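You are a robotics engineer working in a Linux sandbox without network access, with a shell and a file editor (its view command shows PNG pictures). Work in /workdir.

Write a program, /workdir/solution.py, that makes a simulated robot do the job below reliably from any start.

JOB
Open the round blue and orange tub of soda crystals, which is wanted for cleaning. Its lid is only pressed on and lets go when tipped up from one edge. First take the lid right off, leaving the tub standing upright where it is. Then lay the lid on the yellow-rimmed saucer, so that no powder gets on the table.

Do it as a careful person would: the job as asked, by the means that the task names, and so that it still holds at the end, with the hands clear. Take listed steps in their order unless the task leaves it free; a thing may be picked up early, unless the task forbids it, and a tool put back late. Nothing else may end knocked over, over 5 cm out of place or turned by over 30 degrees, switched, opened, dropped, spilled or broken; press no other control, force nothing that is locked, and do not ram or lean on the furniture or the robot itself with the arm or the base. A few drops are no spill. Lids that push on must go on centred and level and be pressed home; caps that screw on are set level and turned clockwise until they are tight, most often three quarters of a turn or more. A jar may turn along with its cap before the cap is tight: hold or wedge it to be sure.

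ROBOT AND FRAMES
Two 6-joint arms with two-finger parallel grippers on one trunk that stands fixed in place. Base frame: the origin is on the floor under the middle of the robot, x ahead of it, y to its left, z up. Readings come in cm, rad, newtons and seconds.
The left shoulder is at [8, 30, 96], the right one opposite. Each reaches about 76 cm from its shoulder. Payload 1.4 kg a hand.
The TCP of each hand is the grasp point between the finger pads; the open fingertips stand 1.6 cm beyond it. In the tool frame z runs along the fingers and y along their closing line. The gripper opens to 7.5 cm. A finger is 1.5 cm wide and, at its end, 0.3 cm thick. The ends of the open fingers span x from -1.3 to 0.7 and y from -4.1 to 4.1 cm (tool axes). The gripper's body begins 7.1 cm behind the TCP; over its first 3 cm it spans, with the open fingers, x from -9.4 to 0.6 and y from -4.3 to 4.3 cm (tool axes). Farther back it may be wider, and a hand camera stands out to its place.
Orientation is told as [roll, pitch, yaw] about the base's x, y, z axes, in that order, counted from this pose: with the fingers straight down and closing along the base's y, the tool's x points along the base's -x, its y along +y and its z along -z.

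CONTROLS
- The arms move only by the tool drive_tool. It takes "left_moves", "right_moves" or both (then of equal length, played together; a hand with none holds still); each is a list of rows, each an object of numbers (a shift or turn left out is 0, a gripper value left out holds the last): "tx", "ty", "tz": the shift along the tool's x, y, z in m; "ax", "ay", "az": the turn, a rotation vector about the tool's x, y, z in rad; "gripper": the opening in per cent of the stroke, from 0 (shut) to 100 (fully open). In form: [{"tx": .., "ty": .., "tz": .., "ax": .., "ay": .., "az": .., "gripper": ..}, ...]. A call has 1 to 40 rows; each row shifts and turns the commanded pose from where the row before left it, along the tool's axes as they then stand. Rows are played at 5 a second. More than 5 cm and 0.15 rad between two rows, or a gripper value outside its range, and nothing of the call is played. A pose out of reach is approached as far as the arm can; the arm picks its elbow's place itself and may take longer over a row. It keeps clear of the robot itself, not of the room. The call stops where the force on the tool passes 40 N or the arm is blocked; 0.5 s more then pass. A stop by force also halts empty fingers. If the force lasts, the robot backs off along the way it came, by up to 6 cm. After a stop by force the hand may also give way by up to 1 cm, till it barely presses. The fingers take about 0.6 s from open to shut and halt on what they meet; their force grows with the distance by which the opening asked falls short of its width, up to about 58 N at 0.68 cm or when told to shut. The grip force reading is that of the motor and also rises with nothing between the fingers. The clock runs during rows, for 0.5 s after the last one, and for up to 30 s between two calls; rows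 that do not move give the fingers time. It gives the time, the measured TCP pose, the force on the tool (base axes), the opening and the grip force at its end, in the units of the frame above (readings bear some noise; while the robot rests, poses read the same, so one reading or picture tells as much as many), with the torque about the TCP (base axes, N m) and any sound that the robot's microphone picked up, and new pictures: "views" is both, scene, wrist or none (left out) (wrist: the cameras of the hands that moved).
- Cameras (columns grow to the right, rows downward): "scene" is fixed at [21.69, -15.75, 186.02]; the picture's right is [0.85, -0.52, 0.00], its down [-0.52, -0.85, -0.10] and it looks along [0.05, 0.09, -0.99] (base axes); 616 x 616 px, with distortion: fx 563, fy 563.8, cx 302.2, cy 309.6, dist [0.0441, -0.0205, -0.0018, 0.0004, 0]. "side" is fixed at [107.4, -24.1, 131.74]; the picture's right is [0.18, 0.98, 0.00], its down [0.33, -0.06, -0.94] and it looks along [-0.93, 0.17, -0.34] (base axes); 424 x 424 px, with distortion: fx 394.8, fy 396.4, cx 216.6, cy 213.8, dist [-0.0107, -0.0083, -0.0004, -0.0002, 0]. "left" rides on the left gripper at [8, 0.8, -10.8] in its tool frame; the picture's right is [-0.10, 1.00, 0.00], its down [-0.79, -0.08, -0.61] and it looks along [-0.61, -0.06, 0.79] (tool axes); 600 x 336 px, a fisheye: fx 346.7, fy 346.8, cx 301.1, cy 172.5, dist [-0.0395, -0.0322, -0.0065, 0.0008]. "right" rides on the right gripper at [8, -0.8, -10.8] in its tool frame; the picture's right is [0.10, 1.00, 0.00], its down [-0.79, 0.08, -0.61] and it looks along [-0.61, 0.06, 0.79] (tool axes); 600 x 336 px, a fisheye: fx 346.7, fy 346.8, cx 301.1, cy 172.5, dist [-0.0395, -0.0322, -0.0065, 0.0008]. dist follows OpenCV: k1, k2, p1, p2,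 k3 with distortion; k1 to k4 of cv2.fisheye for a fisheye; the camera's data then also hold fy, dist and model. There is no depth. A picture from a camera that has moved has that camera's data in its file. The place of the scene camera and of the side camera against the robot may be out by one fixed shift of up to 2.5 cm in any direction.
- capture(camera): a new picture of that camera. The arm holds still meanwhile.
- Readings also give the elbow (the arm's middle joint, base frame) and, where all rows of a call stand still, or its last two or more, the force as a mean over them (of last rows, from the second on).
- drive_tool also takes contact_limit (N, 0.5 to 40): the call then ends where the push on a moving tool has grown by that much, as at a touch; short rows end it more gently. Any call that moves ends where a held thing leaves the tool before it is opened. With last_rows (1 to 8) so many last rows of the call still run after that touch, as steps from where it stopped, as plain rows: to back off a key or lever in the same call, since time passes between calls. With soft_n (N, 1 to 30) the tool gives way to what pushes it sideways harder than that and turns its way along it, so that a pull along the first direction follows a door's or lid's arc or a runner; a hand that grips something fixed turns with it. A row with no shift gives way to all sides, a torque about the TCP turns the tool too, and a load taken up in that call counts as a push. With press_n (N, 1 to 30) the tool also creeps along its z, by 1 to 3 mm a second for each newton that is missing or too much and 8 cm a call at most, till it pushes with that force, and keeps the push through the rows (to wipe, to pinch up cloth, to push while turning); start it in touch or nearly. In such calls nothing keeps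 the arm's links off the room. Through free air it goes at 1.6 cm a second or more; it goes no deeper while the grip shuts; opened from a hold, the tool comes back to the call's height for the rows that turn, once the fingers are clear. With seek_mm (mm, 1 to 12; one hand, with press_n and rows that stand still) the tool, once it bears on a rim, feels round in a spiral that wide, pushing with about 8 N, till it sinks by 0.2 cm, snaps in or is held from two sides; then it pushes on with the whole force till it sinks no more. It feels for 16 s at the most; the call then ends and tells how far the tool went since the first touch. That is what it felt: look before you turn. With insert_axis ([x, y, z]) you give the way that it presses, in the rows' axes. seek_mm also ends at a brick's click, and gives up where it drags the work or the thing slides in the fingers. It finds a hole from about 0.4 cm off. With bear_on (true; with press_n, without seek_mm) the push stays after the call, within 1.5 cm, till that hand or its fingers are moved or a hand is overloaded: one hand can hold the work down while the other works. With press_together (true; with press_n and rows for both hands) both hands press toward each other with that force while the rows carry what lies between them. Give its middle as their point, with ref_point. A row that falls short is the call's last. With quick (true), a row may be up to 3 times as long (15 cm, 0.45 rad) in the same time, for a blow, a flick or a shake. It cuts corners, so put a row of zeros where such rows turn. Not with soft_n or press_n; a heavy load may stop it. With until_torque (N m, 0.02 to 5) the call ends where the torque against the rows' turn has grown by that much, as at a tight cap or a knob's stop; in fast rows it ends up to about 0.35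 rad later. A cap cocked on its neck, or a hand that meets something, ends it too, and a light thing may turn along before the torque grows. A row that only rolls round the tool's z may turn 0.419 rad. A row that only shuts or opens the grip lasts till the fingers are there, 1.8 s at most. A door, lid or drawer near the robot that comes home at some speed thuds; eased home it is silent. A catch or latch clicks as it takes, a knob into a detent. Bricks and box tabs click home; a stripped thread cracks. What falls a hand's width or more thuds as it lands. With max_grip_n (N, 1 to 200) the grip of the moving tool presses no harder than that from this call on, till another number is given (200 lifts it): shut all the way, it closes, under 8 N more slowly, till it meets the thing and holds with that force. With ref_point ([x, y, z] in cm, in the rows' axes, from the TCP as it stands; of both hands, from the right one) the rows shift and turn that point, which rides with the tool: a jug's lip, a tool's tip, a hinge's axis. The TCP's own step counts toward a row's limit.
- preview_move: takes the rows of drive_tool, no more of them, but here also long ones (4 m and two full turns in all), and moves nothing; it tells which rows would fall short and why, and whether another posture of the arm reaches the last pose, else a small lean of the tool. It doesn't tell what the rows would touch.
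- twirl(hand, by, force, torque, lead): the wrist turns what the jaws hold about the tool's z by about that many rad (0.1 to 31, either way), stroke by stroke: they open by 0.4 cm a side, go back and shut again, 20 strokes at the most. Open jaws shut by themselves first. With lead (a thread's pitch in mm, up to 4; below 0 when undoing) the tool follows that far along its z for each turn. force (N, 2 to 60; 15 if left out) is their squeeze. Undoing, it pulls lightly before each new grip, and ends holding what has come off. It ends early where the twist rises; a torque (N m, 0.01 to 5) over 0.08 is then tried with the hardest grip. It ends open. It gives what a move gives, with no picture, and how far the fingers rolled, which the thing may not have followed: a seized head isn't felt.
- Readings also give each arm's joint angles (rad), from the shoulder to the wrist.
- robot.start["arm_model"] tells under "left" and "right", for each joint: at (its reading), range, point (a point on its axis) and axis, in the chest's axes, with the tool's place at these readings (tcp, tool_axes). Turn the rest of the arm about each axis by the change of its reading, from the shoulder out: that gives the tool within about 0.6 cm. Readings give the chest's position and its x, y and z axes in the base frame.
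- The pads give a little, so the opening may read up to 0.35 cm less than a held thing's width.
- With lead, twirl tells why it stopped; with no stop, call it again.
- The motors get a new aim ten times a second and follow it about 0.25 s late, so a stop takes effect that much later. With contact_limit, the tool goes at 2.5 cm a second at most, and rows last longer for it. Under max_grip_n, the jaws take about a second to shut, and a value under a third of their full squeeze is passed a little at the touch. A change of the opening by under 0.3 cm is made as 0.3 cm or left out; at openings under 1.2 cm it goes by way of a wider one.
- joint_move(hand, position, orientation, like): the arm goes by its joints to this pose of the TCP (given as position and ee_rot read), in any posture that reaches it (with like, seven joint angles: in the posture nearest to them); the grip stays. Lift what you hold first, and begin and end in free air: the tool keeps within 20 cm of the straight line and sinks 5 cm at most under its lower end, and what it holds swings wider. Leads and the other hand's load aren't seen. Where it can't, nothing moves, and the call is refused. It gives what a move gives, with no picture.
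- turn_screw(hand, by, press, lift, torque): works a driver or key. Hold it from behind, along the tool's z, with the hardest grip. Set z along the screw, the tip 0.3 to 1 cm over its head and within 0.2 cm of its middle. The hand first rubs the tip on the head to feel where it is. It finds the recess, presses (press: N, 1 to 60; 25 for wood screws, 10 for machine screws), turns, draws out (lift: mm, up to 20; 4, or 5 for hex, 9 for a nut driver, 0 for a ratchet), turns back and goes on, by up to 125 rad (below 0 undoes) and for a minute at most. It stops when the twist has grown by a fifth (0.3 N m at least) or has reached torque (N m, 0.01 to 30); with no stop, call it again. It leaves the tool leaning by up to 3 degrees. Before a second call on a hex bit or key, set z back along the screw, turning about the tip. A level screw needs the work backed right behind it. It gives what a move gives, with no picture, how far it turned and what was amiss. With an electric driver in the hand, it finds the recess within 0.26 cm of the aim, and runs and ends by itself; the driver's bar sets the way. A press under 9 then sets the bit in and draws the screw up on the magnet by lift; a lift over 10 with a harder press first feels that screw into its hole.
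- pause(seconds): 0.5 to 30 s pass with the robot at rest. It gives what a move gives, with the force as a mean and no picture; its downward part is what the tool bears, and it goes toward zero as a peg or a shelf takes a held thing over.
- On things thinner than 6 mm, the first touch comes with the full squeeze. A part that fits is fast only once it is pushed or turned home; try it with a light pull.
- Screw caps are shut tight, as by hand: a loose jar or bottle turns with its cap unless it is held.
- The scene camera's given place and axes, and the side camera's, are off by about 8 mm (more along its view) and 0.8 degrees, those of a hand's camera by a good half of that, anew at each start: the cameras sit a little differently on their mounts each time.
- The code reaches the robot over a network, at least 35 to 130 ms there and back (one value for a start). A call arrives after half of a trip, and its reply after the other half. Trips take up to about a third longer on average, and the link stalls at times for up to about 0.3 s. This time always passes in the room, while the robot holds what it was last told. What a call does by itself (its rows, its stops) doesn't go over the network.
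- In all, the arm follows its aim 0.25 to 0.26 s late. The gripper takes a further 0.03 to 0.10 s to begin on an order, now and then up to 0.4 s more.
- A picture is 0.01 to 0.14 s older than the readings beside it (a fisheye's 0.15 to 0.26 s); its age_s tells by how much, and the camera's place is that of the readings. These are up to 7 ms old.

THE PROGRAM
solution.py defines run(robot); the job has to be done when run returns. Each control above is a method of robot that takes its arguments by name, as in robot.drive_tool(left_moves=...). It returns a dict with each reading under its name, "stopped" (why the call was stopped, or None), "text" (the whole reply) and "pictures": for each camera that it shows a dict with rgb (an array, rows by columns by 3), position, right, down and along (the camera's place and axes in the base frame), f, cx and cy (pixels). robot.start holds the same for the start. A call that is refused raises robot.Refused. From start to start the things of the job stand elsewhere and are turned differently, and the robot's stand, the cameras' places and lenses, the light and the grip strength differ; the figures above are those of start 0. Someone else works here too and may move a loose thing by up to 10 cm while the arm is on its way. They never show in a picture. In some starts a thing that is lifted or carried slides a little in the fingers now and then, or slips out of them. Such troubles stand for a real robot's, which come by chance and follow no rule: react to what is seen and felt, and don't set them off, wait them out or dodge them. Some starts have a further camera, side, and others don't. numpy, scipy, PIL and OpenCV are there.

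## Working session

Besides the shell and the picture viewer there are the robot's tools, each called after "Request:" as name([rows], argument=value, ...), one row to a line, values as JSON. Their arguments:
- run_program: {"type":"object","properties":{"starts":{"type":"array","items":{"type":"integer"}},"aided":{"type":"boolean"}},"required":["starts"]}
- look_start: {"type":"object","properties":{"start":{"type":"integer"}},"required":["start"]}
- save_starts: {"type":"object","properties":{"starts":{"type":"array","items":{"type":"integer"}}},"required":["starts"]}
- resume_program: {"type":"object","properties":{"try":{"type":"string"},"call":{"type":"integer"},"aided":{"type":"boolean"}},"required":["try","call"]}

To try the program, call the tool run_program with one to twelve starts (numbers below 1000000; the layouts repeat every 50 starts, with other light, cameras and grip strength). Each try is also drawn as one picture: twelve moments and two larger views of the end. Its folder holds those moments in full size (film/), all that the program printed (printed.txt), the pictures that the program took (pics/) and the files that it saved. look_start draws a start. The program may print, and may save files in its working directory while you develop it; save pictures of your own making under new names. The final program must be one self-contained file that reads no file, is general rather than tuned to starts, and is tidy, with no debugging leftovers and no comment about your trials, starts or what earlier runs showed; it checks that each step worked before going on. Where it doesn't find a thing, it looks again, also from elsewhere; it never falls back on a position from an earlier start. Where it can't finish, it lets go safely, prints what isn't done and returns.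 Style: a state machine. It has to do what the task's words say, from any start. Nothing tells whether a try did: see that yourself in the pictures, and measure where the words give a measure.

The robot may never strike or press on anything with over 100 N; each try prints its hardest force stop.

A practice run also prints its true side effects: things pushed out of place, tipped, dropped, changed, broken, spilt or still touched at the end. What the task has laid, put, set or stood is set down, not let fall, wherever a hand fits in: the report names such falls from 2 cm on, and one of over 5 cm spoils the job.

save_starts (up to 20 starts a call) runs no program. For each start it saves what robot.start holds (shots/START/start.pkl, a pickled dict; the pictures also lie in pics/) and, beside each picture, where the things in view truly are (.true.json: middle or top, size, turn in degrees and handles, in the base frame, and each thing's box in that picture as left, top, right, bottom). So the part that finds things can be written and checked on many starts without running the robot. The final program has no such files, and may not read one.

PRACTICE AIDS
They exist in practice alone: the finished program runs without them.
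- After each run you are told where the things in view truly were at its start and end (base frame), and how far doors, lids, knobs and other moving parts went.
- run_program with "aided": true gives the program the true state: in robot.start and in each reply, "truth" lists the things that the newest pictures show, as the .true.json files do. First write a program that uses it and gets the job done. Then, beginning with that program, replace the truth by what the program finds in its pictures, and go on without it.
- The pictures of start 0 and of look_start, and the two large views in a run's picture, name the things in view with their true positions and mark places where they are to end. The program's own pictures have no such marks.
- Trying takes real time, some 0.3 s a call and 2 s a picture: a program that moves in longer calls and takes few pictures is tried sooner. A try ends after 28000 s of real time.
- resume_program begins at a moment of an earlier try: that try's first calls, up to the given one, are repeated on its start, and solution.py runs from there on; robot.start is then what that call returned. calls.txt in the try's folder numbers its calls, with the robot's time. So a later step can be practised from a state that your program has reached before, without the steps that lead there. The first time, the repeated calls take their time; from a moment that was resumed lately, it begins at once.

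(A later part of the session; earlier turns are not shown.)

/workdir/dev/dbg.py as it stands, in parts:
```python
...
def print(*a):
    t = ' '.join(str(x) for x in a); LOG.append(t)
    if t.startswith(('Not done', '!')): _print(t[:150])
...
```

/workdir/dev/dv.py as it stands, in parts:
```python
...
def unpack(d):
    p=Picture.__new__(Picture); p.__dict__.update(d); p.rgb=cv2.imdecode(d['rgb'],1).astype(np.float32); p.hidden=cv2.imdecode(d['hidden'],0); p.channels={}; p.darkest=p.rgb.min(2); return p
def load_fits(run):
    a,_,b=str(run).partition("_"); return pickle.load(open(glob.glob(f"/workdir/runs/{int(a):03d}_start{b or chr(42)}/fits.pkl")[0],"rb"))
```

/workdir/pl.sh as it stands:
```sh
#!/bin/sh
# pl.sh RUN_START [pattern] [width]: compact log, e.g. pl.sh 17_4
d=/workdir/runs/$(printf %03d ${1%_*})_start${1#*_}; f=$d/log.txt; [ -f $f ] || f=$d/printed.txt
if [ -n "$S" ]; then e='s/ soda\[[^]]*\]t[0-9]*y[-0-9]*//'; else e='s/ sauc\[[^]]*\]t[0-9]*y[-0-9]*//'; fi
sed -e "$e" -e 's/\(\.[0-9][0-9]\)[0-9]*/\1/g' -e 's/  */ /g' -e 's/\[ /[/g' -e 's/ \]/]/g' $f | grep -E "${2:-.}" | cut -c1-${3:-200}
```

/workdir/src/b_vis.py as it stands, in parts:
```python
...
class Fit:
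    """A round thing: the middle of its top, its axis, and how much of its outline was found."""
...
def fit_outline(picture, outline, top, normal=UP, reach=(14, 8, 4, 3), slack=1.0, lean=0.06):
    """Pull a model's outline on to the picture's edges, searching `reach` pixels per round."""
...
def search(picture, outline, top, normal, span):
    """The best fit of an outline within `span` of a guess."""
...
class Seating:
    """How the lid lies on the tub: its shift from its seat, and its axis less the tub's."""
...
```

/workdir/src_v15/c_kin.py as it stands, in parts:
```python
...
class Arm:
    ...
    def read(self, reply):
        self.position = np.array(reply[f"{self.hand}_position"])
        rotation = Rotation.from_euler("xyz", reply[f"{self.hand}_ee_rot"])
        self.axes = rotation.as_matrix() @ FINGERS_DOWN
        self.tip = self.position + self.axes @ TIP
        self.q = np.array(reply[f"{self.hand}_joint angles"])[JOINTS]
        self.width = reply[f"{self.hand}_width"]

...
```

```bash
cd /workdir && ./pl.sh 64_2202 . 210 | head -120
```

```text
soda[67.5,-23.2,94.0]t0y-27 lid[67.5,-23.2,99.2]t0y-27
survey
 #1 t5 | l [33.84 30.19 107.13] e[0.07 0.12 0.12] w7.50 F[4 0 3] m0.17 | r [33.39 -29.92 106.71] e[-0.39 -0.04 -0.3] w7.50 F[-3 0 -4] m0.19 soda[67.5,-23.2,94.0]t0y-27 lid[67.5,-23.2,99.2]t0y-27
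 #4 cap scene soda[67.5,-23.2,94.0]t0y-27 lid[67.5,-23.2,99.2]t0y-27
 discs [(array([67.5, -24.]), 6.0, 1.39, 54), (array([58.5, 1.]), 6.5, 0.82, 9)]
sight_tub
 PLAN [67.46 -23.5 96.55] [57.98 0.6 87.35] left in -85 hd -65 dip -4 s0.98 off[0. 0. 0.] | right in 57 hd 57 dip 36 s0.00 off[0. 0. 0.] [np.float64(2.9), np.float64(0.4)]
 #5 t14 | l [64.97 -12.85 106.29] e[0.12 0.31 0.24] w7.50 F[-6 5 1] m0.63 | r [57.92 -30.69 104.26] e[-0.4 0.14 0.22] w7.50 F[-6 1 -3] m0.21 soda[67.5,-23.2,94.0]t0y-27 lid[67.5,-23.2,99.2]t0y-27
 #6 cap left soda[67.5,-23.2,94.0]t0y-27 lid[67.5,-23.2,99.2]t0y-27
 fit tub [66.24 -29.09 100.92] d[-1.62 4.33 0.15] n[-5.86 -7.18] 84 0.64
 fit tub [74.49 -32.63 101.16] d[-0.17 -0.6 0.11] n[-3.4 -4.44] 58 0.46
 fit tub [66.33 -28.45 100.55] d[-1.53 -2.61 -0.32] n[-5.59 -0.51] 73 0.41
 fit tub [66.27 -28.31 100.12] d[-0.89 0.93 0.5] n[-6.6 3.72] 82 0.47
 locate None
! sight_tub: the tub and its lid are not where they were
recover
 #7 t19 | l [65. -12.87 106.62] e[0.15 0.29 0.56] w0.39 F[-4 2 0] m0.63 soda[67.5,-23.2,94.0]t0y-27 lid[67.5,-23.2,99.2]t0y-27
 #8 t20 | r [57.93 -30.71 104.26] e[-0.39 0.12 0.22] w7.50 F[-5 1 -2] m0.21 soda[67.5,-23.2,94.0]t0y-27 lid[67.5,-23.2,99.2]t0y-27
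survey
 #9 t25 | l [34.18 29.75 106.82] e[0.39 -0.3 -0.19] w0.39 F[5 0 4] m0.20 | r [34.24 -29.96 107.06] e[0.44 -0.09 0.04] w7.50 F[1 0 1] m0.20 soda[67.5,-23.2,94.0]t0y-27 lid[67.5,-23.2,99.2]t0y-27
 #12 cap scene soda[67.5,-23.2,94.0]t0y-27 lid[67.5,-23.2,99.2]t0y-27
 discs [(array([67.5, -24.]), 6.0, 1.39, 54), (array([58.8, 0.8]), 6.62, 0.81, 6)]
sight_tub
 PLAN [67.46 -23.5 96.55] [58.25 0.33 87.35] left in -85 hd -65 dip -4 s0.98 off[0. 0. 0.] | right in 57 hd 57 dip 36 s0.00 off[0. 0. 0.] [np.float64(2.9), np.float64(0.4)]
 #13 t35 | l [64.15 -10.74 108.09] e[-0.18 0.35 0.15] w7.48 F[-6 4 0] m0.62 | r [56.25 -32.16 105.76] e[-0.24 0.12 0.21] w7.50 F[-8 3 -5] m0.21 soda[67.5,-23.2,94.0]t0y-27 lid[67.5,-23.2,99.2]t0y-27
 #14 cap left soda[67.5,-23.2,94.0]t0y-27 lid[67.5,-23.2,99.2]t0y-27
 fit tub [66.88 -29.3 100.45] d[-1.16 1.76 -0.14] n[-4.96 -9.59] 118 0.60
 fit tub [66.88 -29.31 100.44] d[-1.24 4.13 0.35] n[-4.93 -9.74] 121 0.61
 fit tub [66.86 -29.17 100.08] d[-0.95 0.18 0.58] n[-5.82 -6.88] 91 0.46
 fit tub [66.86 -29.18 100.07] d[-0.48 -2.21 0.14] n[-5.92 -6.82] 91 0.46
 locate None
! sight_tub: the tub and its lid are not where they were
recover
 #15 t38 | l [64.15 -10.79 108.23] e[-0.18 0.3 0.28] w0.41 F[-5 4 1] m0.62 soda[67.5,-23.2,94.0]t0y-27 lid[67.5,-23.2,99.2]t0y-27
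 #16 t40 | r [56.26 -32.18 105.78] e[-0.23 0.1 0.23] w7.50 F[-5 2 -3] m0.21 soda[67.5,-23.2,94.0]t0y-27 lid[67.5,-23.2,99.2]t0y-27
survey
 #17 t45 | l [34.03 29.93 107.15] e[0.24 -0.13 0.13] w0.41 F[0 0 1] m0.19 | r [34.08 -29.9 107.09] e[0.29 -0.03 0.07] w7.50 F[3 -1 1] m0.19 soda[67.5,-23.2,94.0]t0y-27 lid[67.5,-23.2,99.2]t0y-27
 #20 cap scene soda[67.5,-23.2,94.0]t0y-27 lid[67.5,-23.2,99.2]t0y-27
 discs [(array([67.5, -24.]), 6.0, 1.39, 54), (array([58.8, 0.8]), 6.62, 0.82, 6)]
sight_tub
 PLAN [67.46 -23.5 96.55] [58.25 0.33 87.35] left in -85 hd -65 dip -4 s0.98 off[0. 0. 0.] | right in 57 hd 57 dip 36 s0.00 off[0. 0. 0.] [np.float64(2.9), np.float64(0.4)]
 #21 t54 | l [63.65 -8.73 109.93] e[-0.15 0.3 0.08] w7.50 F[-6 3 0] m0.60 | r [54.33 -33.75 107.24] e[-0.34 -0. 0.19] w7.50 F[-6 3 -5] m0.22 soda[67.5,-23.2,94.0]t0y-27 lid[67.5,-23.2,99.2]t0y-27
 #22 cap left soda[67.5,-23.2,94.0]t0y-27 lid[67.5,-23.2,99.2]t0y-27
 fit tub [67.36 -28.79 100.7] d[-0.14 -1.23 -0.28] n[-3.77 -5.93] 115 0.60
 fit tub [67.34 -28.96 100.55] d[-0.65 0.96 0.09] n[-3.87 -6.9] 111 0.58
 fit tub [68.5 -32.2 101.12] d[-0.32 0.24 0.72] n[-3.1 6.07] 134 0.41
 fit tub [67.34 -29.06 100.47] d[0.35 4.32 1.25] n[-4.04 -7.4] 109 0.56
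 locate None
! sight_tub: the tub and its lid are not where they were
recover
 #23 t58 | l [63.67 -8.77 110.08] e[-0.13 0.26 0.23] w0.46 F[-5 3 0] m0.60 soda[67.5,-23.2,94.0]t0y-27 lid[67.5,-23.2,99.2]t0y-27
 #24 t59 | r [54.35 -33.77 107.25] e[-0.32 -0.02 0.2] w7.50 F[-4 2 -3] m0.22 soda[67.5,-23.2,94.0]t0y-27 lid[67.5,-23.2,99.2]t0y-27
survey
 #25 t65 | l [33.97 30.04 106.94] e[0.17 -0.02 -0.08] w0.46 F[1 0 2] m0.19 | r [33.91 -29.83 106.76] e[0.12 0.04 -0.25] w7.50 F[2 -1 2] m0.20 soda[67.5,-23.2,94.0]t0y-27 lid[67.5,-23.2,99.2]t0y-27
 #28 cap scene soda[67.5,-23.2,94.0]t0y-27 lid[67.5,-23.2,99.2]t0y-27
 discs [(array([67.5, -24.]), 6.0, 1.39, 54), (array([58.8, 0.8]), 6.62, 0.82, 6)]
sight_tub
 PLAN [67.46 -23.5 96.55] [58.25 0.33 87.35] left in -85 hd -65 dip -4 s0.98 off[0. 0. 0.] | right in 57 hd 57 dip 36 s0.00 off[0. 0. 0.] [np.float64(2.9), np.float64(0.4)]
 #29 t74 | l [64.76 -12.91 106.38] e[-0.09 0.25 0.33] w7.50 F[-6 4 1] m0.63 | r [58.13 -30.83 104.1] e[-0.19 0. 0.06] w7.50 F[-10 2 -6] m0.19 soda[67.5,-23.2,94.0]t0y-27 lid[67.5,-23.2,99.2]t0y-27
 #30 cap left soda[67.5,-23.2,94.0]t0y-27 lid[67.5,-23.2,99.2]t0y-27
 fit tub [66.36 -28.96 101.08] d[-1.41 4.49 0.34] n[-5.48 -5.92] 114 0.64
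 fit tub [66.34 -28.29 100.12] d[-0.76 -0.3 0.51] n[-6.76 3.5] 81 0.47
 fit tub [66.95 -26.82 101.27] d[-0.81 -0.96 0.39] n[-6.46 -3.43] 77 0.43
 fit tub [74.83 -33.08 101.04] d[-0.18 0.1 0.23] n[-2.3 -5.19] 55 0.46
 locate None
! sight_tub: the tub and its lid are not where they were
recover
 #31 t78 | l [64.75 -12.94 106.34] e[-0.09 0.22 0.29] w0.39 F[-4 2 0] m0.63 soda[67.5,-23.2,94.0]t0y-27 lid[67.5,-23.2,99.2]t0y-27
 #32 t79 | r [58.14 -30.85 104.12] e[-0.18 -0.02 0.08] w7.50 F[-5 2 -4] m0.19 soda[67.5,-23.2,94.0]t0y-27 lid[67.5,-23.2,99.2]t0y-27
survey
 #33 t84 | l [33.86 30.15 107.07] e[0.07 0.1 0.05] w0.39 F[4 0 4] m0.19 | r [34.12 -29.91 107.02] e[0.32 -0.04 0.] w7.50 F[2 -1 2] m0.19 soda[67.5,-23.2,94.0]t0y-27 lid[67.5,-23.2,99.2]t0y-27
 #36 cap scene soda[67.5,-23.2,94.0]t0y-27 lid[67.5,-23.2,99.2]t0y-27
 discs [(array([67.5, -24.]), 6.0, 1.39, 53), (array([58.8, 0.8]), 6.62, 0.82, 7)]
sight_tub
 PLAN [67.46 -23.5 96.55] [58.25 0.33 87.35] left in -100 hd -64 dip -1 s0.98 off[0. 0. 0.] | right in 42 hd 42 dip 36 s0.00 off[0. 0. 0.] [np.float64(11.7), np.float64(0.0)]
 #37 t93 | l [64.05 -10.99 108.11] e[-0.05 0.14 0.17] w7.50 F[-6 5 0] m0.63 | r [56.17 -31.95 105.79] e[-0.14 0.09 0.24] w7.50 F[1 1 2] m0.27 soda[67.5,-23.2,94.0]t0y-27 lid[67.5,-23.2,99.2]t0y-27
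 #38 cap left soda[67.5,-23.2,94.0]t0y-27 lid[67.5,-23.2,99.2]t0y-27
 fit tub [68.45 -31.98 101.33] d[-0.34 1.68 0.92] n[-1.15 5.49] 66 0.33
 fit tub [67.03 -28.89 100.6] d[-0.46 1.14 -0.24] n[-4.68 -7.63] 106 0.61
 fit tub [67.03 -29.26 99.82] d[-0.7 -1.11 0.35] n[-5.75 -8.29] 95 0.48
 fit tub [67.02 -29.17 100.34] d[-0.24 3.07 0.49] n[-4.99 -9.42] 109 0.59
 locate None
! sight_tub: the tub and its lid are not where they were
recover
 #39 t97 | l [64.08 -11. 108.42] e[-0.02 0.13 0.46] w0.43 F[-4 3 1] m0.63 soda[67.5,-23.2,94.0]t0y-27 lid[67.5,-23.2,99.2]t0y-27
 #40 t98 | r [56.18 -31.96 105.76] e[-0.13 0.08 0.21] w7.50 F[-2 1 -2] m0.27 soda[67.5,-23.2,94.0]t0y-27 lid[67.5,-23.2,99.2]t0y-27
survey
 #41 t104 | l [33.91 30.1 106.95] e[0.12 0.05 -0.07] w0.43 F[0 0 -1] m0.19 | r [34.23 -29.93 106.88] e[0.44 -0.06 -0.14] w7.50 F[4 -2 4] m0.20 soda[67.5,-23.2,94.0]t0y-27 lid[67.5,-23.2,99.2]t0y-27
 #44 cap scene soda[67.5,-23.2,94.0]t0y-27 lid[67.5,-23.2,99.2]t0y-27
 discs [(array([67.5, -24.]), 6.0, 1.39, 54), (array([58.8, 0.8]), 6.62, 0.82, 6)]
sight_tub
 PLAN [67.46 -23.5 96.55] [58.25 0.33 87.35] left in -85 hd -65 dip -4 s0.98 off[0. 0. 0.] | right in 57 hd 57 dip 36 s0.00 off[0. 0. 0.] [np.float64(2.9), np.float64(0.4)]
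 #45 t114 | l [63.77 -8.66 110.17] e[-0.03 0.37 0.33] w7.48 F[-6 4 0] m0.60 | r [54.32 -33.47 107.17] e[-0.34 0.28 0.13] w7.50 F[-6 2 -4] m0.22 soda[67.5,-23.2,94.0]t0y-27 lid[67.5,-23.2,99.2]t0y-27
 #46 cap left soda[67.5,-23.2,94.0]t0y-27 lid[67.5,-23.2,99.2]t0y-27
 fit tub [67.38 -28.98 100.47] d[-0.18 -1.4 -0.47] n[-3.82 -6.7] 118 0.62
 fit tub [67.39 -29.07 100.43] d[-0.67 0.88 0.02] n[-3.83 -6.86] 116 0.61
 fit tub [68.59 -31.98 101.08] d[-0.29 0.48 0.77] n[-2.67 5.86] 136 0.41
 fit tub [67.39 -29.23 100.3] d[-0.05 4.17 1.08] n[-3.9 -7.73] 114 0.59
 locate None
! sight_tub: the tub and its lid are not where they were
recover
 #47 t117 | l [63.81 -8.71 110.39] e[0.01 0.32 0.53] w0.45 F[-4 2 0] m0.60 soda[67.5,-23.2,94.0]t0y-27 lid[67.5,-23.2,99.2]t0y-27
 #48 t118 | r [54.35 -33.49 107.18] e[-0.32 0.26 0.14] w7.50 F[-6 3 -3] m0.22 soda[67.5,-23.2,94.0]t0y-27 lid[67.5,-23.2,99.2]t0y-27
survey
 #49 t124 | l [33.88 29.69 106.93] e[0.09 -0.35 -0.08] w0.45 F[2 -1 3] m0.19 | r [34.03 -29.82 107.1] e[0.24 0.05 0.09] w7.50 F[4 -1 2] m0.18 soda[67.5,-23.2,94.0]t0y-27 lid[67.5,-23.2,99.2]t0y-27
 #52 cap scene soda[67.5,-23.2,94.0]t0y-27 lid[67.5,-23.2,99.2]t0y-27
 discs [(array([67.5, -24.]), 6.0, 1.39, 54), (array([58.8, 0.8]), 6.62, 0.82, 6)]
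sight_tub
 PLAN [67.46 -23.5 96.55] [58.25 0.33 87.35] left in -100 hd -64 dip -1 s0.98 off[0. 0. 0.] | right in 42 hd 42 dip 36 s0.00 off[0. 0. 0.] [np.float64(11.7), np.float64(0.0)]
 #53 t133 | l [64.63 -12.83 106.32] e[-0.03 0.36 0.27] w7.48 F[-6 5 0] m0.65 | r [57.93 -30.54 104.42] e[-0.24 0.08 0.37] w7.50 F[0 0 1] m0.24 soda[67.5,-23.2,94.0]t0y-27 lid[67.5,-23.2,99.2]t0y-27
 #54 cap left soda[67.5,-23.2,94.0]t0y-27 lid[67.5,-23.2,99.2]t0y-27
 fit tub [66.49 -28.8 100.95] d[-1.54 4.71 0.31] n[-5.45 -6.9] 92 0.68
 fit tub [66.49 -28.84 100.91] d[-0.67 1.02 -0.11] n[-5.46 -7.24] 93 0.69
 fit tub [66.55 -28.42 100.18] d[-0.78 -0.24 0.23] n[-6.03 0.32] 90 0.50
 fit tub [66.54 -28.42 100.19] d[-1.04 -3.76 -0.7] n[-6.05 0.36] 87 0.48
 locate [66.07 -29.4 102.81]
 #55 cap right soda[67.5,-23.2,94.0]t0y-27 lid[67.5,-23.2,99.2]t0y-27
 fit tub [68.19 -22.84 99.54] d[0.02 -0.23 0.05] n[-0.28 -0.19] 241 0.72
 fit tub [66.44 -24.83 100.44] d[0.49 0.76 -0.35] n[1.05 3.34] 65 0.41
 fit tub [68.19 -22.84 99.54] d[-3.52 -2.29 2.6] n[-0.28 -0.19] 242 0.72
```

```bash
cd /workdir && for s in 2289 2253 2233; do echo "=== $s"; ./pl.sh 64_$s . 190 | sed -n '/INJECT/,/^regrip/p' | grep -vE 'fit|discs|marks' | cut -c1-170| tail -34; done
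```

```text
=== 2289
 locate [69.03 -6.54 101.42]
 PLAN [68.95 -6.29 99.97] [42.89 7.81 90.77] right in 0 hd 0 dip 2 s1.00 off[0.08 -0.25 1.45] [0. 0. 0.13]
 #68 t111 | r [56.21 -4.04 112.89] e[-0.22 0.1 0.07] w5.18 F[-4 0 -2] m0.34 soda[67.2,-5.6,94.0]t0y-25 lid[67.7,-5.8,99.6]t5y-25
 #69 cap right soda[67.2,-5.6,94.0]t0y-25 lid[67.7,-5.8,99.6]t5y-25
 locate [69.15 -6.89 101.29]
 #70 t115 | r [61.07 -7. 100.86] e[-0. 0.09 0.69] w2.98 F[-1 1 3] m0.35 soda[67.2,-5.6,94.0]t0y-25 lid[67.7,-5.8,99.6]t5y-25
pinch
 #71 cap right soda[67.2,-5.6,94.0]t0y-25 lid[67.7,-5.8,99.6]t5y-25
 seating [0.52 -0.3 0.38] [4.99 -2.88 0.]
scoop
 #72 cap right soda[67.2,-5.6,94.0]t0y-25 lid[67.7,-5.8,99.6]t5y-25
 locate [68.22 -6.23 100.38]
 #73 t125 | r [60.8 -6.32 101.46] e[-0.01 -0.22 -1.23] w2.98 F[1 0 -4] m0.36 soda[67.2,-5.6,94.0]t0y-25 lid[67.7,-5.8,99.6]t5y-25
 #74 t126 | r [60.88 -6.24 101.98] e[-0.03 -0.11 -1.22] w2.98 F[1 0 -2] m0.36 soda[67.2,-5.6,94.0]t0y-25 lid[67.7,-5.8,99.6]t5y-25
 #75 cap right soda[67.2,-5.6,94.0]t0y-25 lid[67.7,-5.8,99.6]t5y-25
 locate [69.08 -6.46 100.3]
 #76 t127 | r [61.83 -6.61 101.99] e[-0.21 -0.09 0.43] w2.98 F[-5 -2 -1] m0.31 soda[67.2,-5.6,94.0]t0y-25 lid[67.7,-5.8,99.6]t5y-25
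 #77 cap right soda[67.2,-5.6,94.0]t0y-25 lid[67.7,-5.8,99.6]t5y-25
 locate [69.59 -6.94 100.01]
 #78 t130 | r [62.26 -6.97 101.56] e[-0.26 -0.05 0.33] w2.98 F[-7 -3 0] m0.30 soda[67.2,-5.6,94.0]t0y-25 lid[67.7,-5.8,99.6]t5y-25
 #79 t131 | r [62.87 -6.73 101.6] e[-0.51 0.16 0.44] w2.98 F[-5 -2 0] m0.30 soda[67.5,-5.5,94.0]t0y-26 lid[68.0,-5.7,99.6]t5y-27
 #80 t133 | r [65.5 -6.56 101.44] e[-0.44 0.59 0.59] w3.01 F[-6 -1 0] m0.31 soda[70.1,-5.3,94.0]t0y-27 lid[70.7,-5.5,99.8]t1y-28
 #81 t135 | r [65.26 -6.38 100.81] e[0.11 -0.01 1.85] w2.98 F[-1 -1 3] m0.31 soda[70.3,-5.3,94.0]t0y-28 lid[70.8,-5.5,99.6]t5y-28
 #82 t136 | r [66.84 -5.91 99.42] e[-0.39 0.51 0.77] w3.01 F[-7 -2 1] m0.31 soda[71.5,-4.9,94.0]t0y-31 lid[72.0,-5.3,99.6]t5y-31
 #83 t139 | r [67.06 -5.83 100.] e[-0.18 0.58 1.33] w0.99 F[-5 -1 2] m0.31 soda[72.0,-4.9,94.0]t0y-32 lid[72.1,-4.9,99.5]t2y-28
draw
 #84 t140 | r [67.02 -5.93 102.38] e[0.03 -0.18 0.79] w0.90 F[0 -1 2] m0.38 soda[72.1,-4.9,94.0]t0y-32 lid[72.3,-5.5,101.9]t1y-30
 #85 t143 | r [62.3 -5.55 102.36] e[0.25 -0.08 -0.96] w0.90 F[2 1 0] m0.38 soda[72.1,-4.9,94.0]t0y-32 lid[67.6,-5.0,101.7]t2y-30
 #86 t145 | r [62.21 -5.45 100.25] e[0.14 -0.02 1.34] w0.90 F[0 0 2] m0.38 soda[72.1,-4.9,94.0]t0y-32 lid[67.5,-5.0,99.9]t2y-30
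 #87 t146 | r [62.35 -5.66 100.18] e[0.02 0.04 1.84] w0.90 F[-3 0 1] m0.38 soda[72.1,-4.9,94.0]t0y-32 lid[67.5,-5.0,99.9]t2y-30
 #88 t148 | r [62.21 -5.33 100.24] e[0.13 -0.18 1.42] w0.90 F[-1 0 0] m0.38 soda[72.1,-4.9,94.0]t0y-32 lid[67.5,-4.9,99.9]t2y-30
 #89 t149 | r [62.33 -5.6 100.2] e[-0.06 0.19 1.61] w0.90 F[-2 0 1] m0.38 soda[72.1,-4.9,94.0]t0y-32 lid[67.5,-4.9,99.9]t2y-30
 #90 t150 | r [62.31 -5.71 99.33] e[-0.07 0.09 0.78] w2.98 F[-2 0 0] m0.37 soda[72.1,-4.9,94.0]t0y-32 lid[67.5,-4.9,99.3]t10y-30
regrip
=== 2253
 #117 t155 | r [60.74 -15.92 98.06] e[0.21 -0.06 -0.83] w3.00 F[4 2 -2] m0.38 soda[69.6,-19.9,94.0]t0y-125 lid[70.2,-20.0,99.6]t5y-126
survey
 #118 t160 | l [33.81 29.82 106.97] e[0.03 -0.11 -0.04] w0.47 F[2 0 1] m0.18 | r [33.92 -29.9 106.47] e[0.15 0.03 -0.53] w3.00 F[0 0 -2] m0.19 soda[69.6,-19.9,94.0]t0y-12
 #121 cap scene soda[69.6,-19.9,94.0]t0y-125 lid[70.2,-20.0,99.6]t5y-126
sight_lid
 PLAN [69.46 -20.25 100.25] [63.46 -1.69 91.05] right in -7 hd -7 dip 2 s-1.00 off[1.43 0.21 -1.32] [0. 0. 0.13]
 #122 t167 | r [58.01 -20.88 111.04] e[-0.07 -0.09 0.7] w7.50 F[2 0 2] m0.56 soda[69.6,-19.9,94.0]t0y-125 lid[70.2,-20.0,99.6]t5y-126
 #123 cap right soda[69.6,-19.9,94.0]t0y-125 lid[70.2,-20.0,99.6]t5y-126
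 locate [72.77 -19.97 99.9]
 PLAN [69.46 -20.25 100.25] [63.46 -1.69 91.05] right in -7 hd -7 dip 2 s-1.00 off[3.31 0.27 -0.35] [0. 0. 0.13]
 #124 t169 | r [59.9 -20.45 111.32] e[-0.07 0.25 0.01] w4.50 F[-5 -1 -2] m0.61 soda[69.6,-19.9,94.0]t0y-125 lid[70.2,-20.0,99.6]t5y-126
 #125 cap right soda[69.6,-19.9,94.0]t0y-125 lid[70.2,-20.0,99.6]t5y-126
 locate [72.74 -20.46 99.7]
 #126 t173 | r [64.53 -19.67 99.16] e[-0.39 -0.11 0.07] w3.00 F[-3 0 1] m0.61 soda[69.6,-19.9,94.0]t0y-125 lid[70.2,-20.0,99.6]t5y-126
pinch
 #127 cap right soda[69.6,-19.9,94.0]t0y-125 lid[70.2,-20.0,99.6]t5y-126
 seating [1.05 0. 0.38] [6.36 0. 0.]
scoop
 #128 cap right soda[69.6,-19.9,94.0]t0y-125 lid[70.2,-20.0,99.6]t5y-126
 locate [71.82 -20.18 98.66]
 #129 t184 | r [64.55 -19.17 100.26] e[-0.1 -0.24 -1.1] w3.00 F[0 0 -3] m0.66 soda[69.6,-19.9,94.0]t0y-125 lid[70.2,-20.0,99.6]t5y-126
 #130 cap right soda[69.6,-19.9,94.0]t0y-125 lid[70.2,-20.0,99.6]t5y-126
 locate [71.62 -19.95 98.67]
 #131 t185 | r [65.29 -19.26 100.64] e[-0.17 0.13 0.44] w3.00 F[-4 -1 1] m0.66 soda[69.6,-19.9,94.0]t0y-125 lid[70.2,-20.0,99.6]t5y-126
 #132 t187 | r [66.93 -19.18 100.49] e[-0.39 0.28 0.59] w3.00 F[-6 -2 2] m0.65 soda[70.9,-20.0,94.0]t0y-127 lid[71.5,-20.1,99.6]t4y-127
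 #133 t189 | r [66.91 -18.91 100.05] e[0.33 -0.02 2.14] w2.99 F[1 0 3] m0.65 soda[71.0,-20.0,94.0]t0y-127 lid[71.6,-20.1,99.6]t5y-128
 #134 t191 | r [68.68 -18.95 100.04] e[-0.18 0.37 1.9] w2.99 F[-6 0 1] m0.64 soda[72.6,-20.1,94.0]t0y-130 lid[73.1,-20.3,99.6]t4y-130
 #135 t193 | r [68.72 -19.11 99.23] e[-0.13 0.22 1.12] w0.86 F[-4 0 1] m0.64 soda[72.6,-20.1,94.0]t0y-130 lid[73.3,-20.3,99.7]t6y-130
draw
 #136 t194 | r [68.64 -19.18 100.9] e[0.05 -0.13 0.7] w0.86 F[1 1 2] m0.56 soda[72.6,-20.1,94.0]t0y-130 lid[73.1,-20.8,102.2]t4y-131
 #137 t196 | r [63.96 -18.7 101.04] e[0.26 -0.15 -0.82] w0.86 F[4 2 -3] m0.56 soda[72.6,-20.1,94.0]t0y-130 lid[68.4,-20.3,102.3]t4y-130
 #138 t199 | r [63.86 -18.78 98.22] e[0.11 -0.18 0.64] w0.86 F[0 0 2] m0.56 soda[72.6,-20.1,94.0]t0y-130 lid[68.3,-20.4,99.6]t4y-131
 #139 t200 | r [63.84 -18.76 98.05] e[0.09 -0.16 0.47] w2.96 F[0 -1 2] m0.56 soda[72.6,-20.1,94.0]t0y-130 lid[68.2,-20.4,99.4]t10y-131
regrip
=== 2233
carry
 #100 t188 | l [37.19 13.63 108.78] e[0.22 -0.07 -0.12] w0.89 F[4 0 0] m0.25 soda[42.9,-10.0,94.0]t0y160 lid[39.6,8.7,107.5]t6y-178
 #101 t190 | l [37.06 13.8 104.61] e[0.22 0.07 0.28] w0.89 F[0 0 2] m0.24 soda[42.9,-10.0,94.0]t0y160 lid[39.5,8.8,103.4]t7y-178
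 #102 cap left soda[42.9,-10.0,94.0]t0y160 lid[39.5,8.8,103.4]t7y-178
 locate [37.76 11.45 91.03]
 #103 t192 | l [36.66 13.09 99.86] e[0.08 0.02 0.22] w0.89 F[0 0 2] m0.06 soda[42.9,-10.0,94.0]t0y160 lid[39.3,8.3,99.0]t2y-177
 #104 cap left soda[42.9,-10.0,94.0]t0y160 lid[39.3,8.3,99.0]t2y-177
 locate [37.65 11.27 91.08]
 #105 t194 | l [36.59 12.96 96.22] e[0.09 0.03 0.29] w0.89 F[1 1 3] m0.02 soda[42.9,-10.0,94.0]t0y160 lid[39.2,8.2,95.3]t6y-177
 #106 t194 | l [36.84 13.06 96.05] e[-0.18 -0.06 -0.07] w0.89 F[-3 1 1] m-0.00 soda[42.9,-10.0,94.0]t0y160 lid[39.4,8.2,95.1]t5y-177
 #107 t196 | l [36.66 13.01 96.41] e[0.09 0.06 -0.16] w0.89 F[2 1 -3] m0.00 soda[42.9,-10.0,94.0]t0y160 lid[39.3,8.2,95.4]t5y-177
 #108 t197 | l [36.72 13.02 96.36] e[-0.16 0.06 -0.26] w0.89 F[0 0 2] m0.01 soda[42.9,-10.0,94.0]t0y160 lid[39.4,8.2,95.4]t5y-177
line_up
 #109 cap scene soda[42.9,-10.0,94.0]t0y160 lid[39.4,8.2,95.4]t5y-177
 stray [0.8 -3.2 0.] true [0.7 -2.7 5.9]
 #110 t199 | l [36.14 15.83 96.4] e[-0.08 -0.07 -0.5] w0.89 F[0 -1 -3] m0.22 soda[42.9,-10.0,94.0]t0y160 lid[38.3,10.9,94.5]t12y-177
 #111 cap scene soda[42.9,-10.0,94.0]t0y160 lid[38.3,10.9,94.5]t12y-177
 stray [-0.6 0.2 0.] true [-0.4 0. 5.]
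 #112 t201 | l [36.92 15.03 96.25] e[-0.29 -0.03 -0.17] w0.89 F[-4 1 1] m0.24 soda[42.9,-10.0,94.0]t0y160 lid[39.1,10.3,94.4]t12y-177
 #113 cap scene soda[42.9,-10.0,94.0]t0y160 lid[39.1,10.3,94.4]t12y-177
 stray [0.4 -1. 0.] true [0.4 -0.6 4.9]
lay
 #114 t204 | l [37.07 15.23 93.79] e[0.24 -0. 0.69] w0.89 F[0 0 3] m0.24 soda[42.9,-10.0,94.0]t0y160 lid[39.3,10.4,92.0]t11y-178
release
 #115 t205 | l [36.89 15.2 93.51] e[0.06 -0.03 0.41] w3.46 F[0 0 2] m0.23 soda[42.9,-10.0,94.0]t0y160 lid[39.0,10.7,91.2]t5y-177
 #116 t207 | l [37. 15.06 92.85] e[-0.18 0.02 -0.38] w3.46 F[0 0 -2] m0.51 soda[42.9,-10.0,94.0]t0y160 lid[38.4,11.3,91.1]t8y-177
 #117 t210 | l [34.94 18.81 93.6] e[-0.08 -0.08 -0.51] w3.46 F[1 0 -2] m0.46 soda[42.9,-10.0,94.0]t0y160 lid[38.1,11.6,90.7]t5y-176
check
 #118 t214 | l [33.71 29.91 107.01] e[-0.08 0.05 -0.01] w3.46 F[-2 0 -5] m0.19 | r [28.54 -46.3 106.97] e[0.11 0.11 -0.05] w7.49 F[-1 0 -1] m0.19 soda[42.9,-10.0,94.0]t0y
 #121 cap scene soda[42.9,-10.0,94.0]t0y160 lid[38.1,11.6,90.7]t5y-176
 stray [-0.8 1. 0.] true [-0.7 0.8 1.2]
finish
 #122 t218 | l [33.7 29.83 106.98] e[-0.09 -0.03 -0.03] w3.46 F[-2 1 -2] m0.18 | r [28.52 -46.32 106.98] e[0.09 0.09 -0.04] w7.49 F[0 2 -1] m0.19 soda[42.9,-10.0,94.0]t0y
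! D0.0 Q12+ lid off 1.1 z90.7 t5 n124
```

```bash
cd /workdir && cat show.py; ls runs/064_start2202/pics | head -40
```

```text
exec(open('/workdir/dev/dv.py').read())
# show.py RUN [call numbers]: overlays of the fits
F=load_fits(sys.argv[1]); want=[int(a) for a in sys.argv[2:]]; ims={}
sc=1.0 if len({f['n'] for f in F if not want or f['n'] in want})>4 else 1.5
for f in F:
    if want and f['n'] not in want: continue
    p=unpack(f['pic']); o=Seating(*f['seat']).outline if f.get('seat') else Seating().outline if f['outline']=='tub_outline' else globals()[f['outline']]; first=f['n'] not in ims
    ims[f['n']]=im=draw(p,o,*f['fit'][:2],scale=sc,col=(0,255,0) if first else (255,0,255),im=ims.get(f['n']))
    cv2.putText(im,f"#{f['n']} {f['fit'][2]} {f['fit'][3]:.2f}",(5,15 if first else 32),0,0.5,(0,255,255),1)
grid(list(ims.values()),3 if sc==1 else 2)
000_left.json
000_left.png
000_right.json
000_right.png
000_scene.json
000_scene.png
000_side.json
000_side.png
005_scene.json
005_scene.png
008_left.json
008_left.png
016_scene.json
016_scene.png
019_left.json
019_left.png
026_scene.json
026_scene.png
029_left.json
029_left.png
037_scene.json
037_scene.png
040_left.json
040_left.png
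047_scene.json
047_scene.png
050_left.json
050_left.png
058_scene.json
058_scene.png
061_left.json
061_left.png
068_scene.json
068_scene.png
071_left.json
071_left.png
072_right.json
072_right.png
075_left.json
075_left.png
```

```bash
cd /workdir
cat dev/dv.py; python3 show.py 64_2202 6 14 22 54
```

```text
import pickle,json,time,glob,sys,os
for f in ('a_head','b_vis','c_kin'): exec(open(f'/workdir/src/{f}.py').read())
np.set_printoptions(precision=2,suppress=True,linewidth=170)
def load_pic(path):
    d=json.load(open(path[:-4]+'.json')); d['rgb']=cv2.imread(path)[:,:,::-1]; return d
def draw(p,outline,top,normal,scale=1.5,col=(0,255,0),im=None):
    if im is None:
        im=p.rgb[:,:,::-1].copy(); im[p.hidden>0]=im[p.hidden>0]*0.7+[60,0,60]
        im=cv2.resize(im.astype(np.uint8),None,fx=scale,fy=scale,interpolation=cv2.INTER_CUBIC)
    for pts,_,_,keep,_ in outline(p.position,top,normal):
        for u in p.project(pts[keep]): cv2.circle(im,tuple(np.round((u+.5)*scale-.5).astype(int)),1,col,-1)
    return im
def grid(ims,n,out='/workdir/v/a.png'):
    H=max(i.shape[0] for i in ims); W=max(i.shape[1] for i in ims)
    ims=[np.pad(i,((0,H-i.shape[0]),(0,W-i.shape[1]),(0,0))) for i in ims]
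    while len(ims)%n: ims.append(ims[0]*0)
    cv2.imwrite(out,np.vstack([np.hstack(ims[k:k+n]) for k in range(0,len(ims),n)]))

def unpack(d):
    p=Picture.__new__(Picture); p.__dict__.update(d); p.rgb=cv2.imdecode(d['rgb'],1).astype(np.float32); p.hidden=cv2.imdecode(d['hidden'],0); p.channels={}; p.darkest=p.rgb.min(2); return p
def load_fits(run):
    a,_,b=str(run).partition("_"); return pickle.load(open(glob.glob(f"/workdir/runs/{int(a):03d}_start{b or chr(42)}/fits.pkl")[0],"rb"))
```

View /workdir/v/a.png

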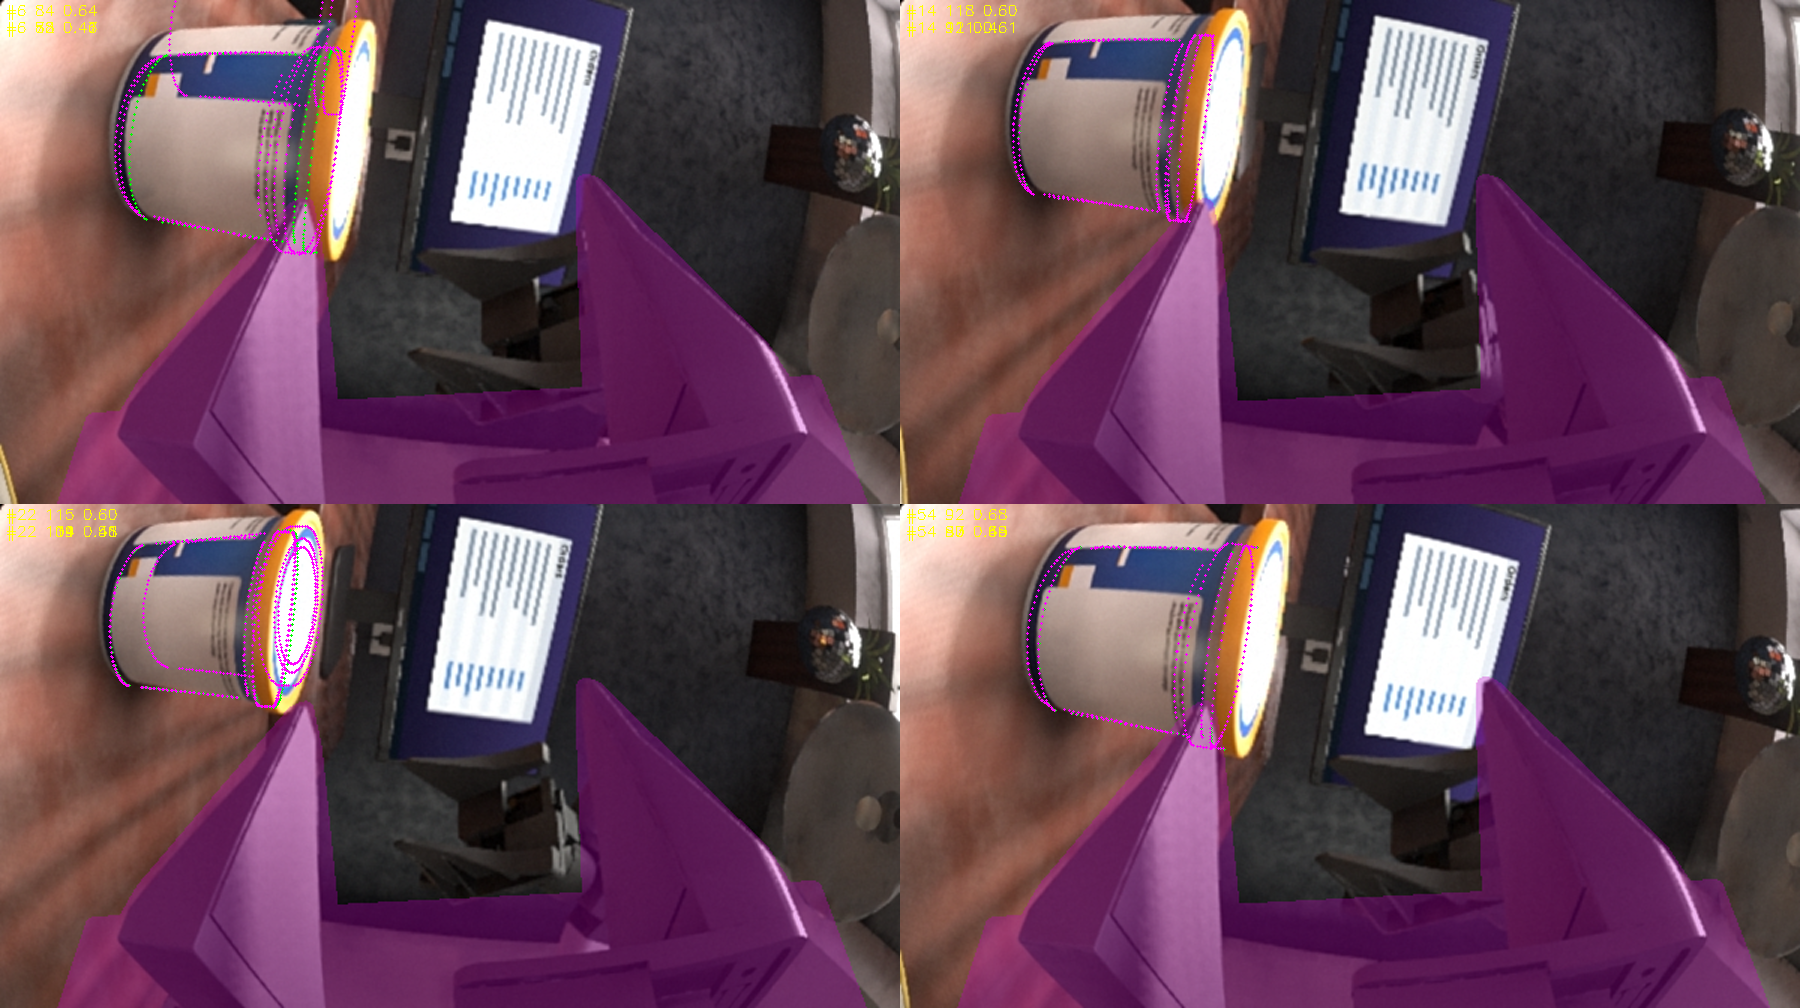

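```bash
cd /workdir && cat > dev/t100.py <<'E'
exec(open('/workdir/dev/dv.py').read())
F=load_fits('64_2202'); seen=set()
for f in F:
    if f['n'] in seen or f['n']>56: continue
    seen.add(f['n']); p=unpack(f['pic'])
    g=np.array([67.46,-23.5,96.55])
    best=max((fit_outline(p,Seating().outline,np.array([67.5,-23.2+dy,99.7+dz])) for dz in (0,1.5,3) for dy in (0,-2,-4)),key=Fit.merit)
    print(f['n'],best.top,best.top-g,np.degrees(best.normal[:2]),best.found,round(best.share,2))
E
python3 dev/t100.py
cat > dev/t101.py <<'E'
# error of the layout's tub height and of the first hand look over all logged runs
import re,glob,numpy as np
np.set_printoptions(precision=2,suppress=True,linewidth=170)
Z=[];O=[]
for f in sorted(glob.glob('/workdir/runs/0[4-6]*/log.txt')):
    t=open(f).read()
    m=re.search(r'PLAN \[([^\]]*)\]',t)
    if not m: continue
    tub=np.array(m[1].split(),float); Z.append((tub[2]-99.7,f[14:-8]))
    for m in list(re.finditer(r'off\[([^\]]*)\]',t))[2:4]:
        O.append((*np.array(m[1].split(),float),))
z=np.array([a for a,_ in Z]); print(len(z),z.mean(),z.std(),np.percentile(z,[0,1,5,50,95,99,100])); print(sorted(Z)[:6],sorted(Z)[-6:])
O=np.array(O); print(O.mean(0),O.std(0)); print(np.percentile(O,[0,1,5,50,95,99,100],axis=0))
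E
python3 dev/t101.py
```

```text
6 [ 66.89 -24.33 102.72] [-0.57 -0.83  6.17] [-5.94  1.62] 162 0.91
14 [ 67.22 -24.31 102.76] [-0.24 -0.81  6.21] [-6.    1.45] 172 0.92
22 [ 67.51 -24.37 102.74] [ 0.05 -0.87  6.19] [-5.98  1.31] 181 0.94
30 [ 66.92 -24.31 102.73] [-0.54 -0.81  6.18] [-5.97  1.66] 163 0.91
38 [ 67.26 -24.42 102.7 ] [-0.2  -0.92  6.15] [-6.05  1.31] 177 0.95
46 [ 67.56 -24.4  102.7 ] [ 0.1  -0.9   6.15] [-6.02  1.27] 180 0.93
54 [ 66.94 -24.39 102.72] [-0.52 -0.89  6.17] [-5.99  1.39] 167 0.93
55 [ 68.18 -22.84  99.54] [0.72 0.66 2.99] [-0.27 -0.2 ] 242 0.72
238 -0.546470588235297 1.2688058226227927 [-3.31 -3.25 -3.15 -1.21  2.    2.18  2.35]
[(np.float64(-3.3100000000000023), '047_start207'), (np.float64(-3.269999999999996), '061_start841'), (np.float64(-3.25), '064_start2233'), (np.float64(-3.240000000000009), '064_start2271'), (np.float64(-3.230000000000004), '050_start278'), (np.float64(-3.230000000000004), '051_start278')] [(np.float64(2.0799999999999983), '045_start0'), (np.float64(2.0999999999999943), '063_start2137'), (np.float64(2.1499999999999915), '063_start2004'), (np.float64(2.200000000000003), '054_start518'), (np.float64(2.3499999999999943), '040_start27'), (np.float64(2.3499999999999943), '050_start27')]
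[-0.63  0.22  0.69] [1.23 1.41 1.54]
[[-4.22 -9.36 -4.24]
 [-3.44 -2.66 -2.78]
 [-2.68 -1.71 -1.71]
 [-0.55  0.26  0.78]
 [ 1.39  1.96  3.21]
 [ 1.96  2.8   3.85]
 [ 3.32 10.67  4.77]]
```

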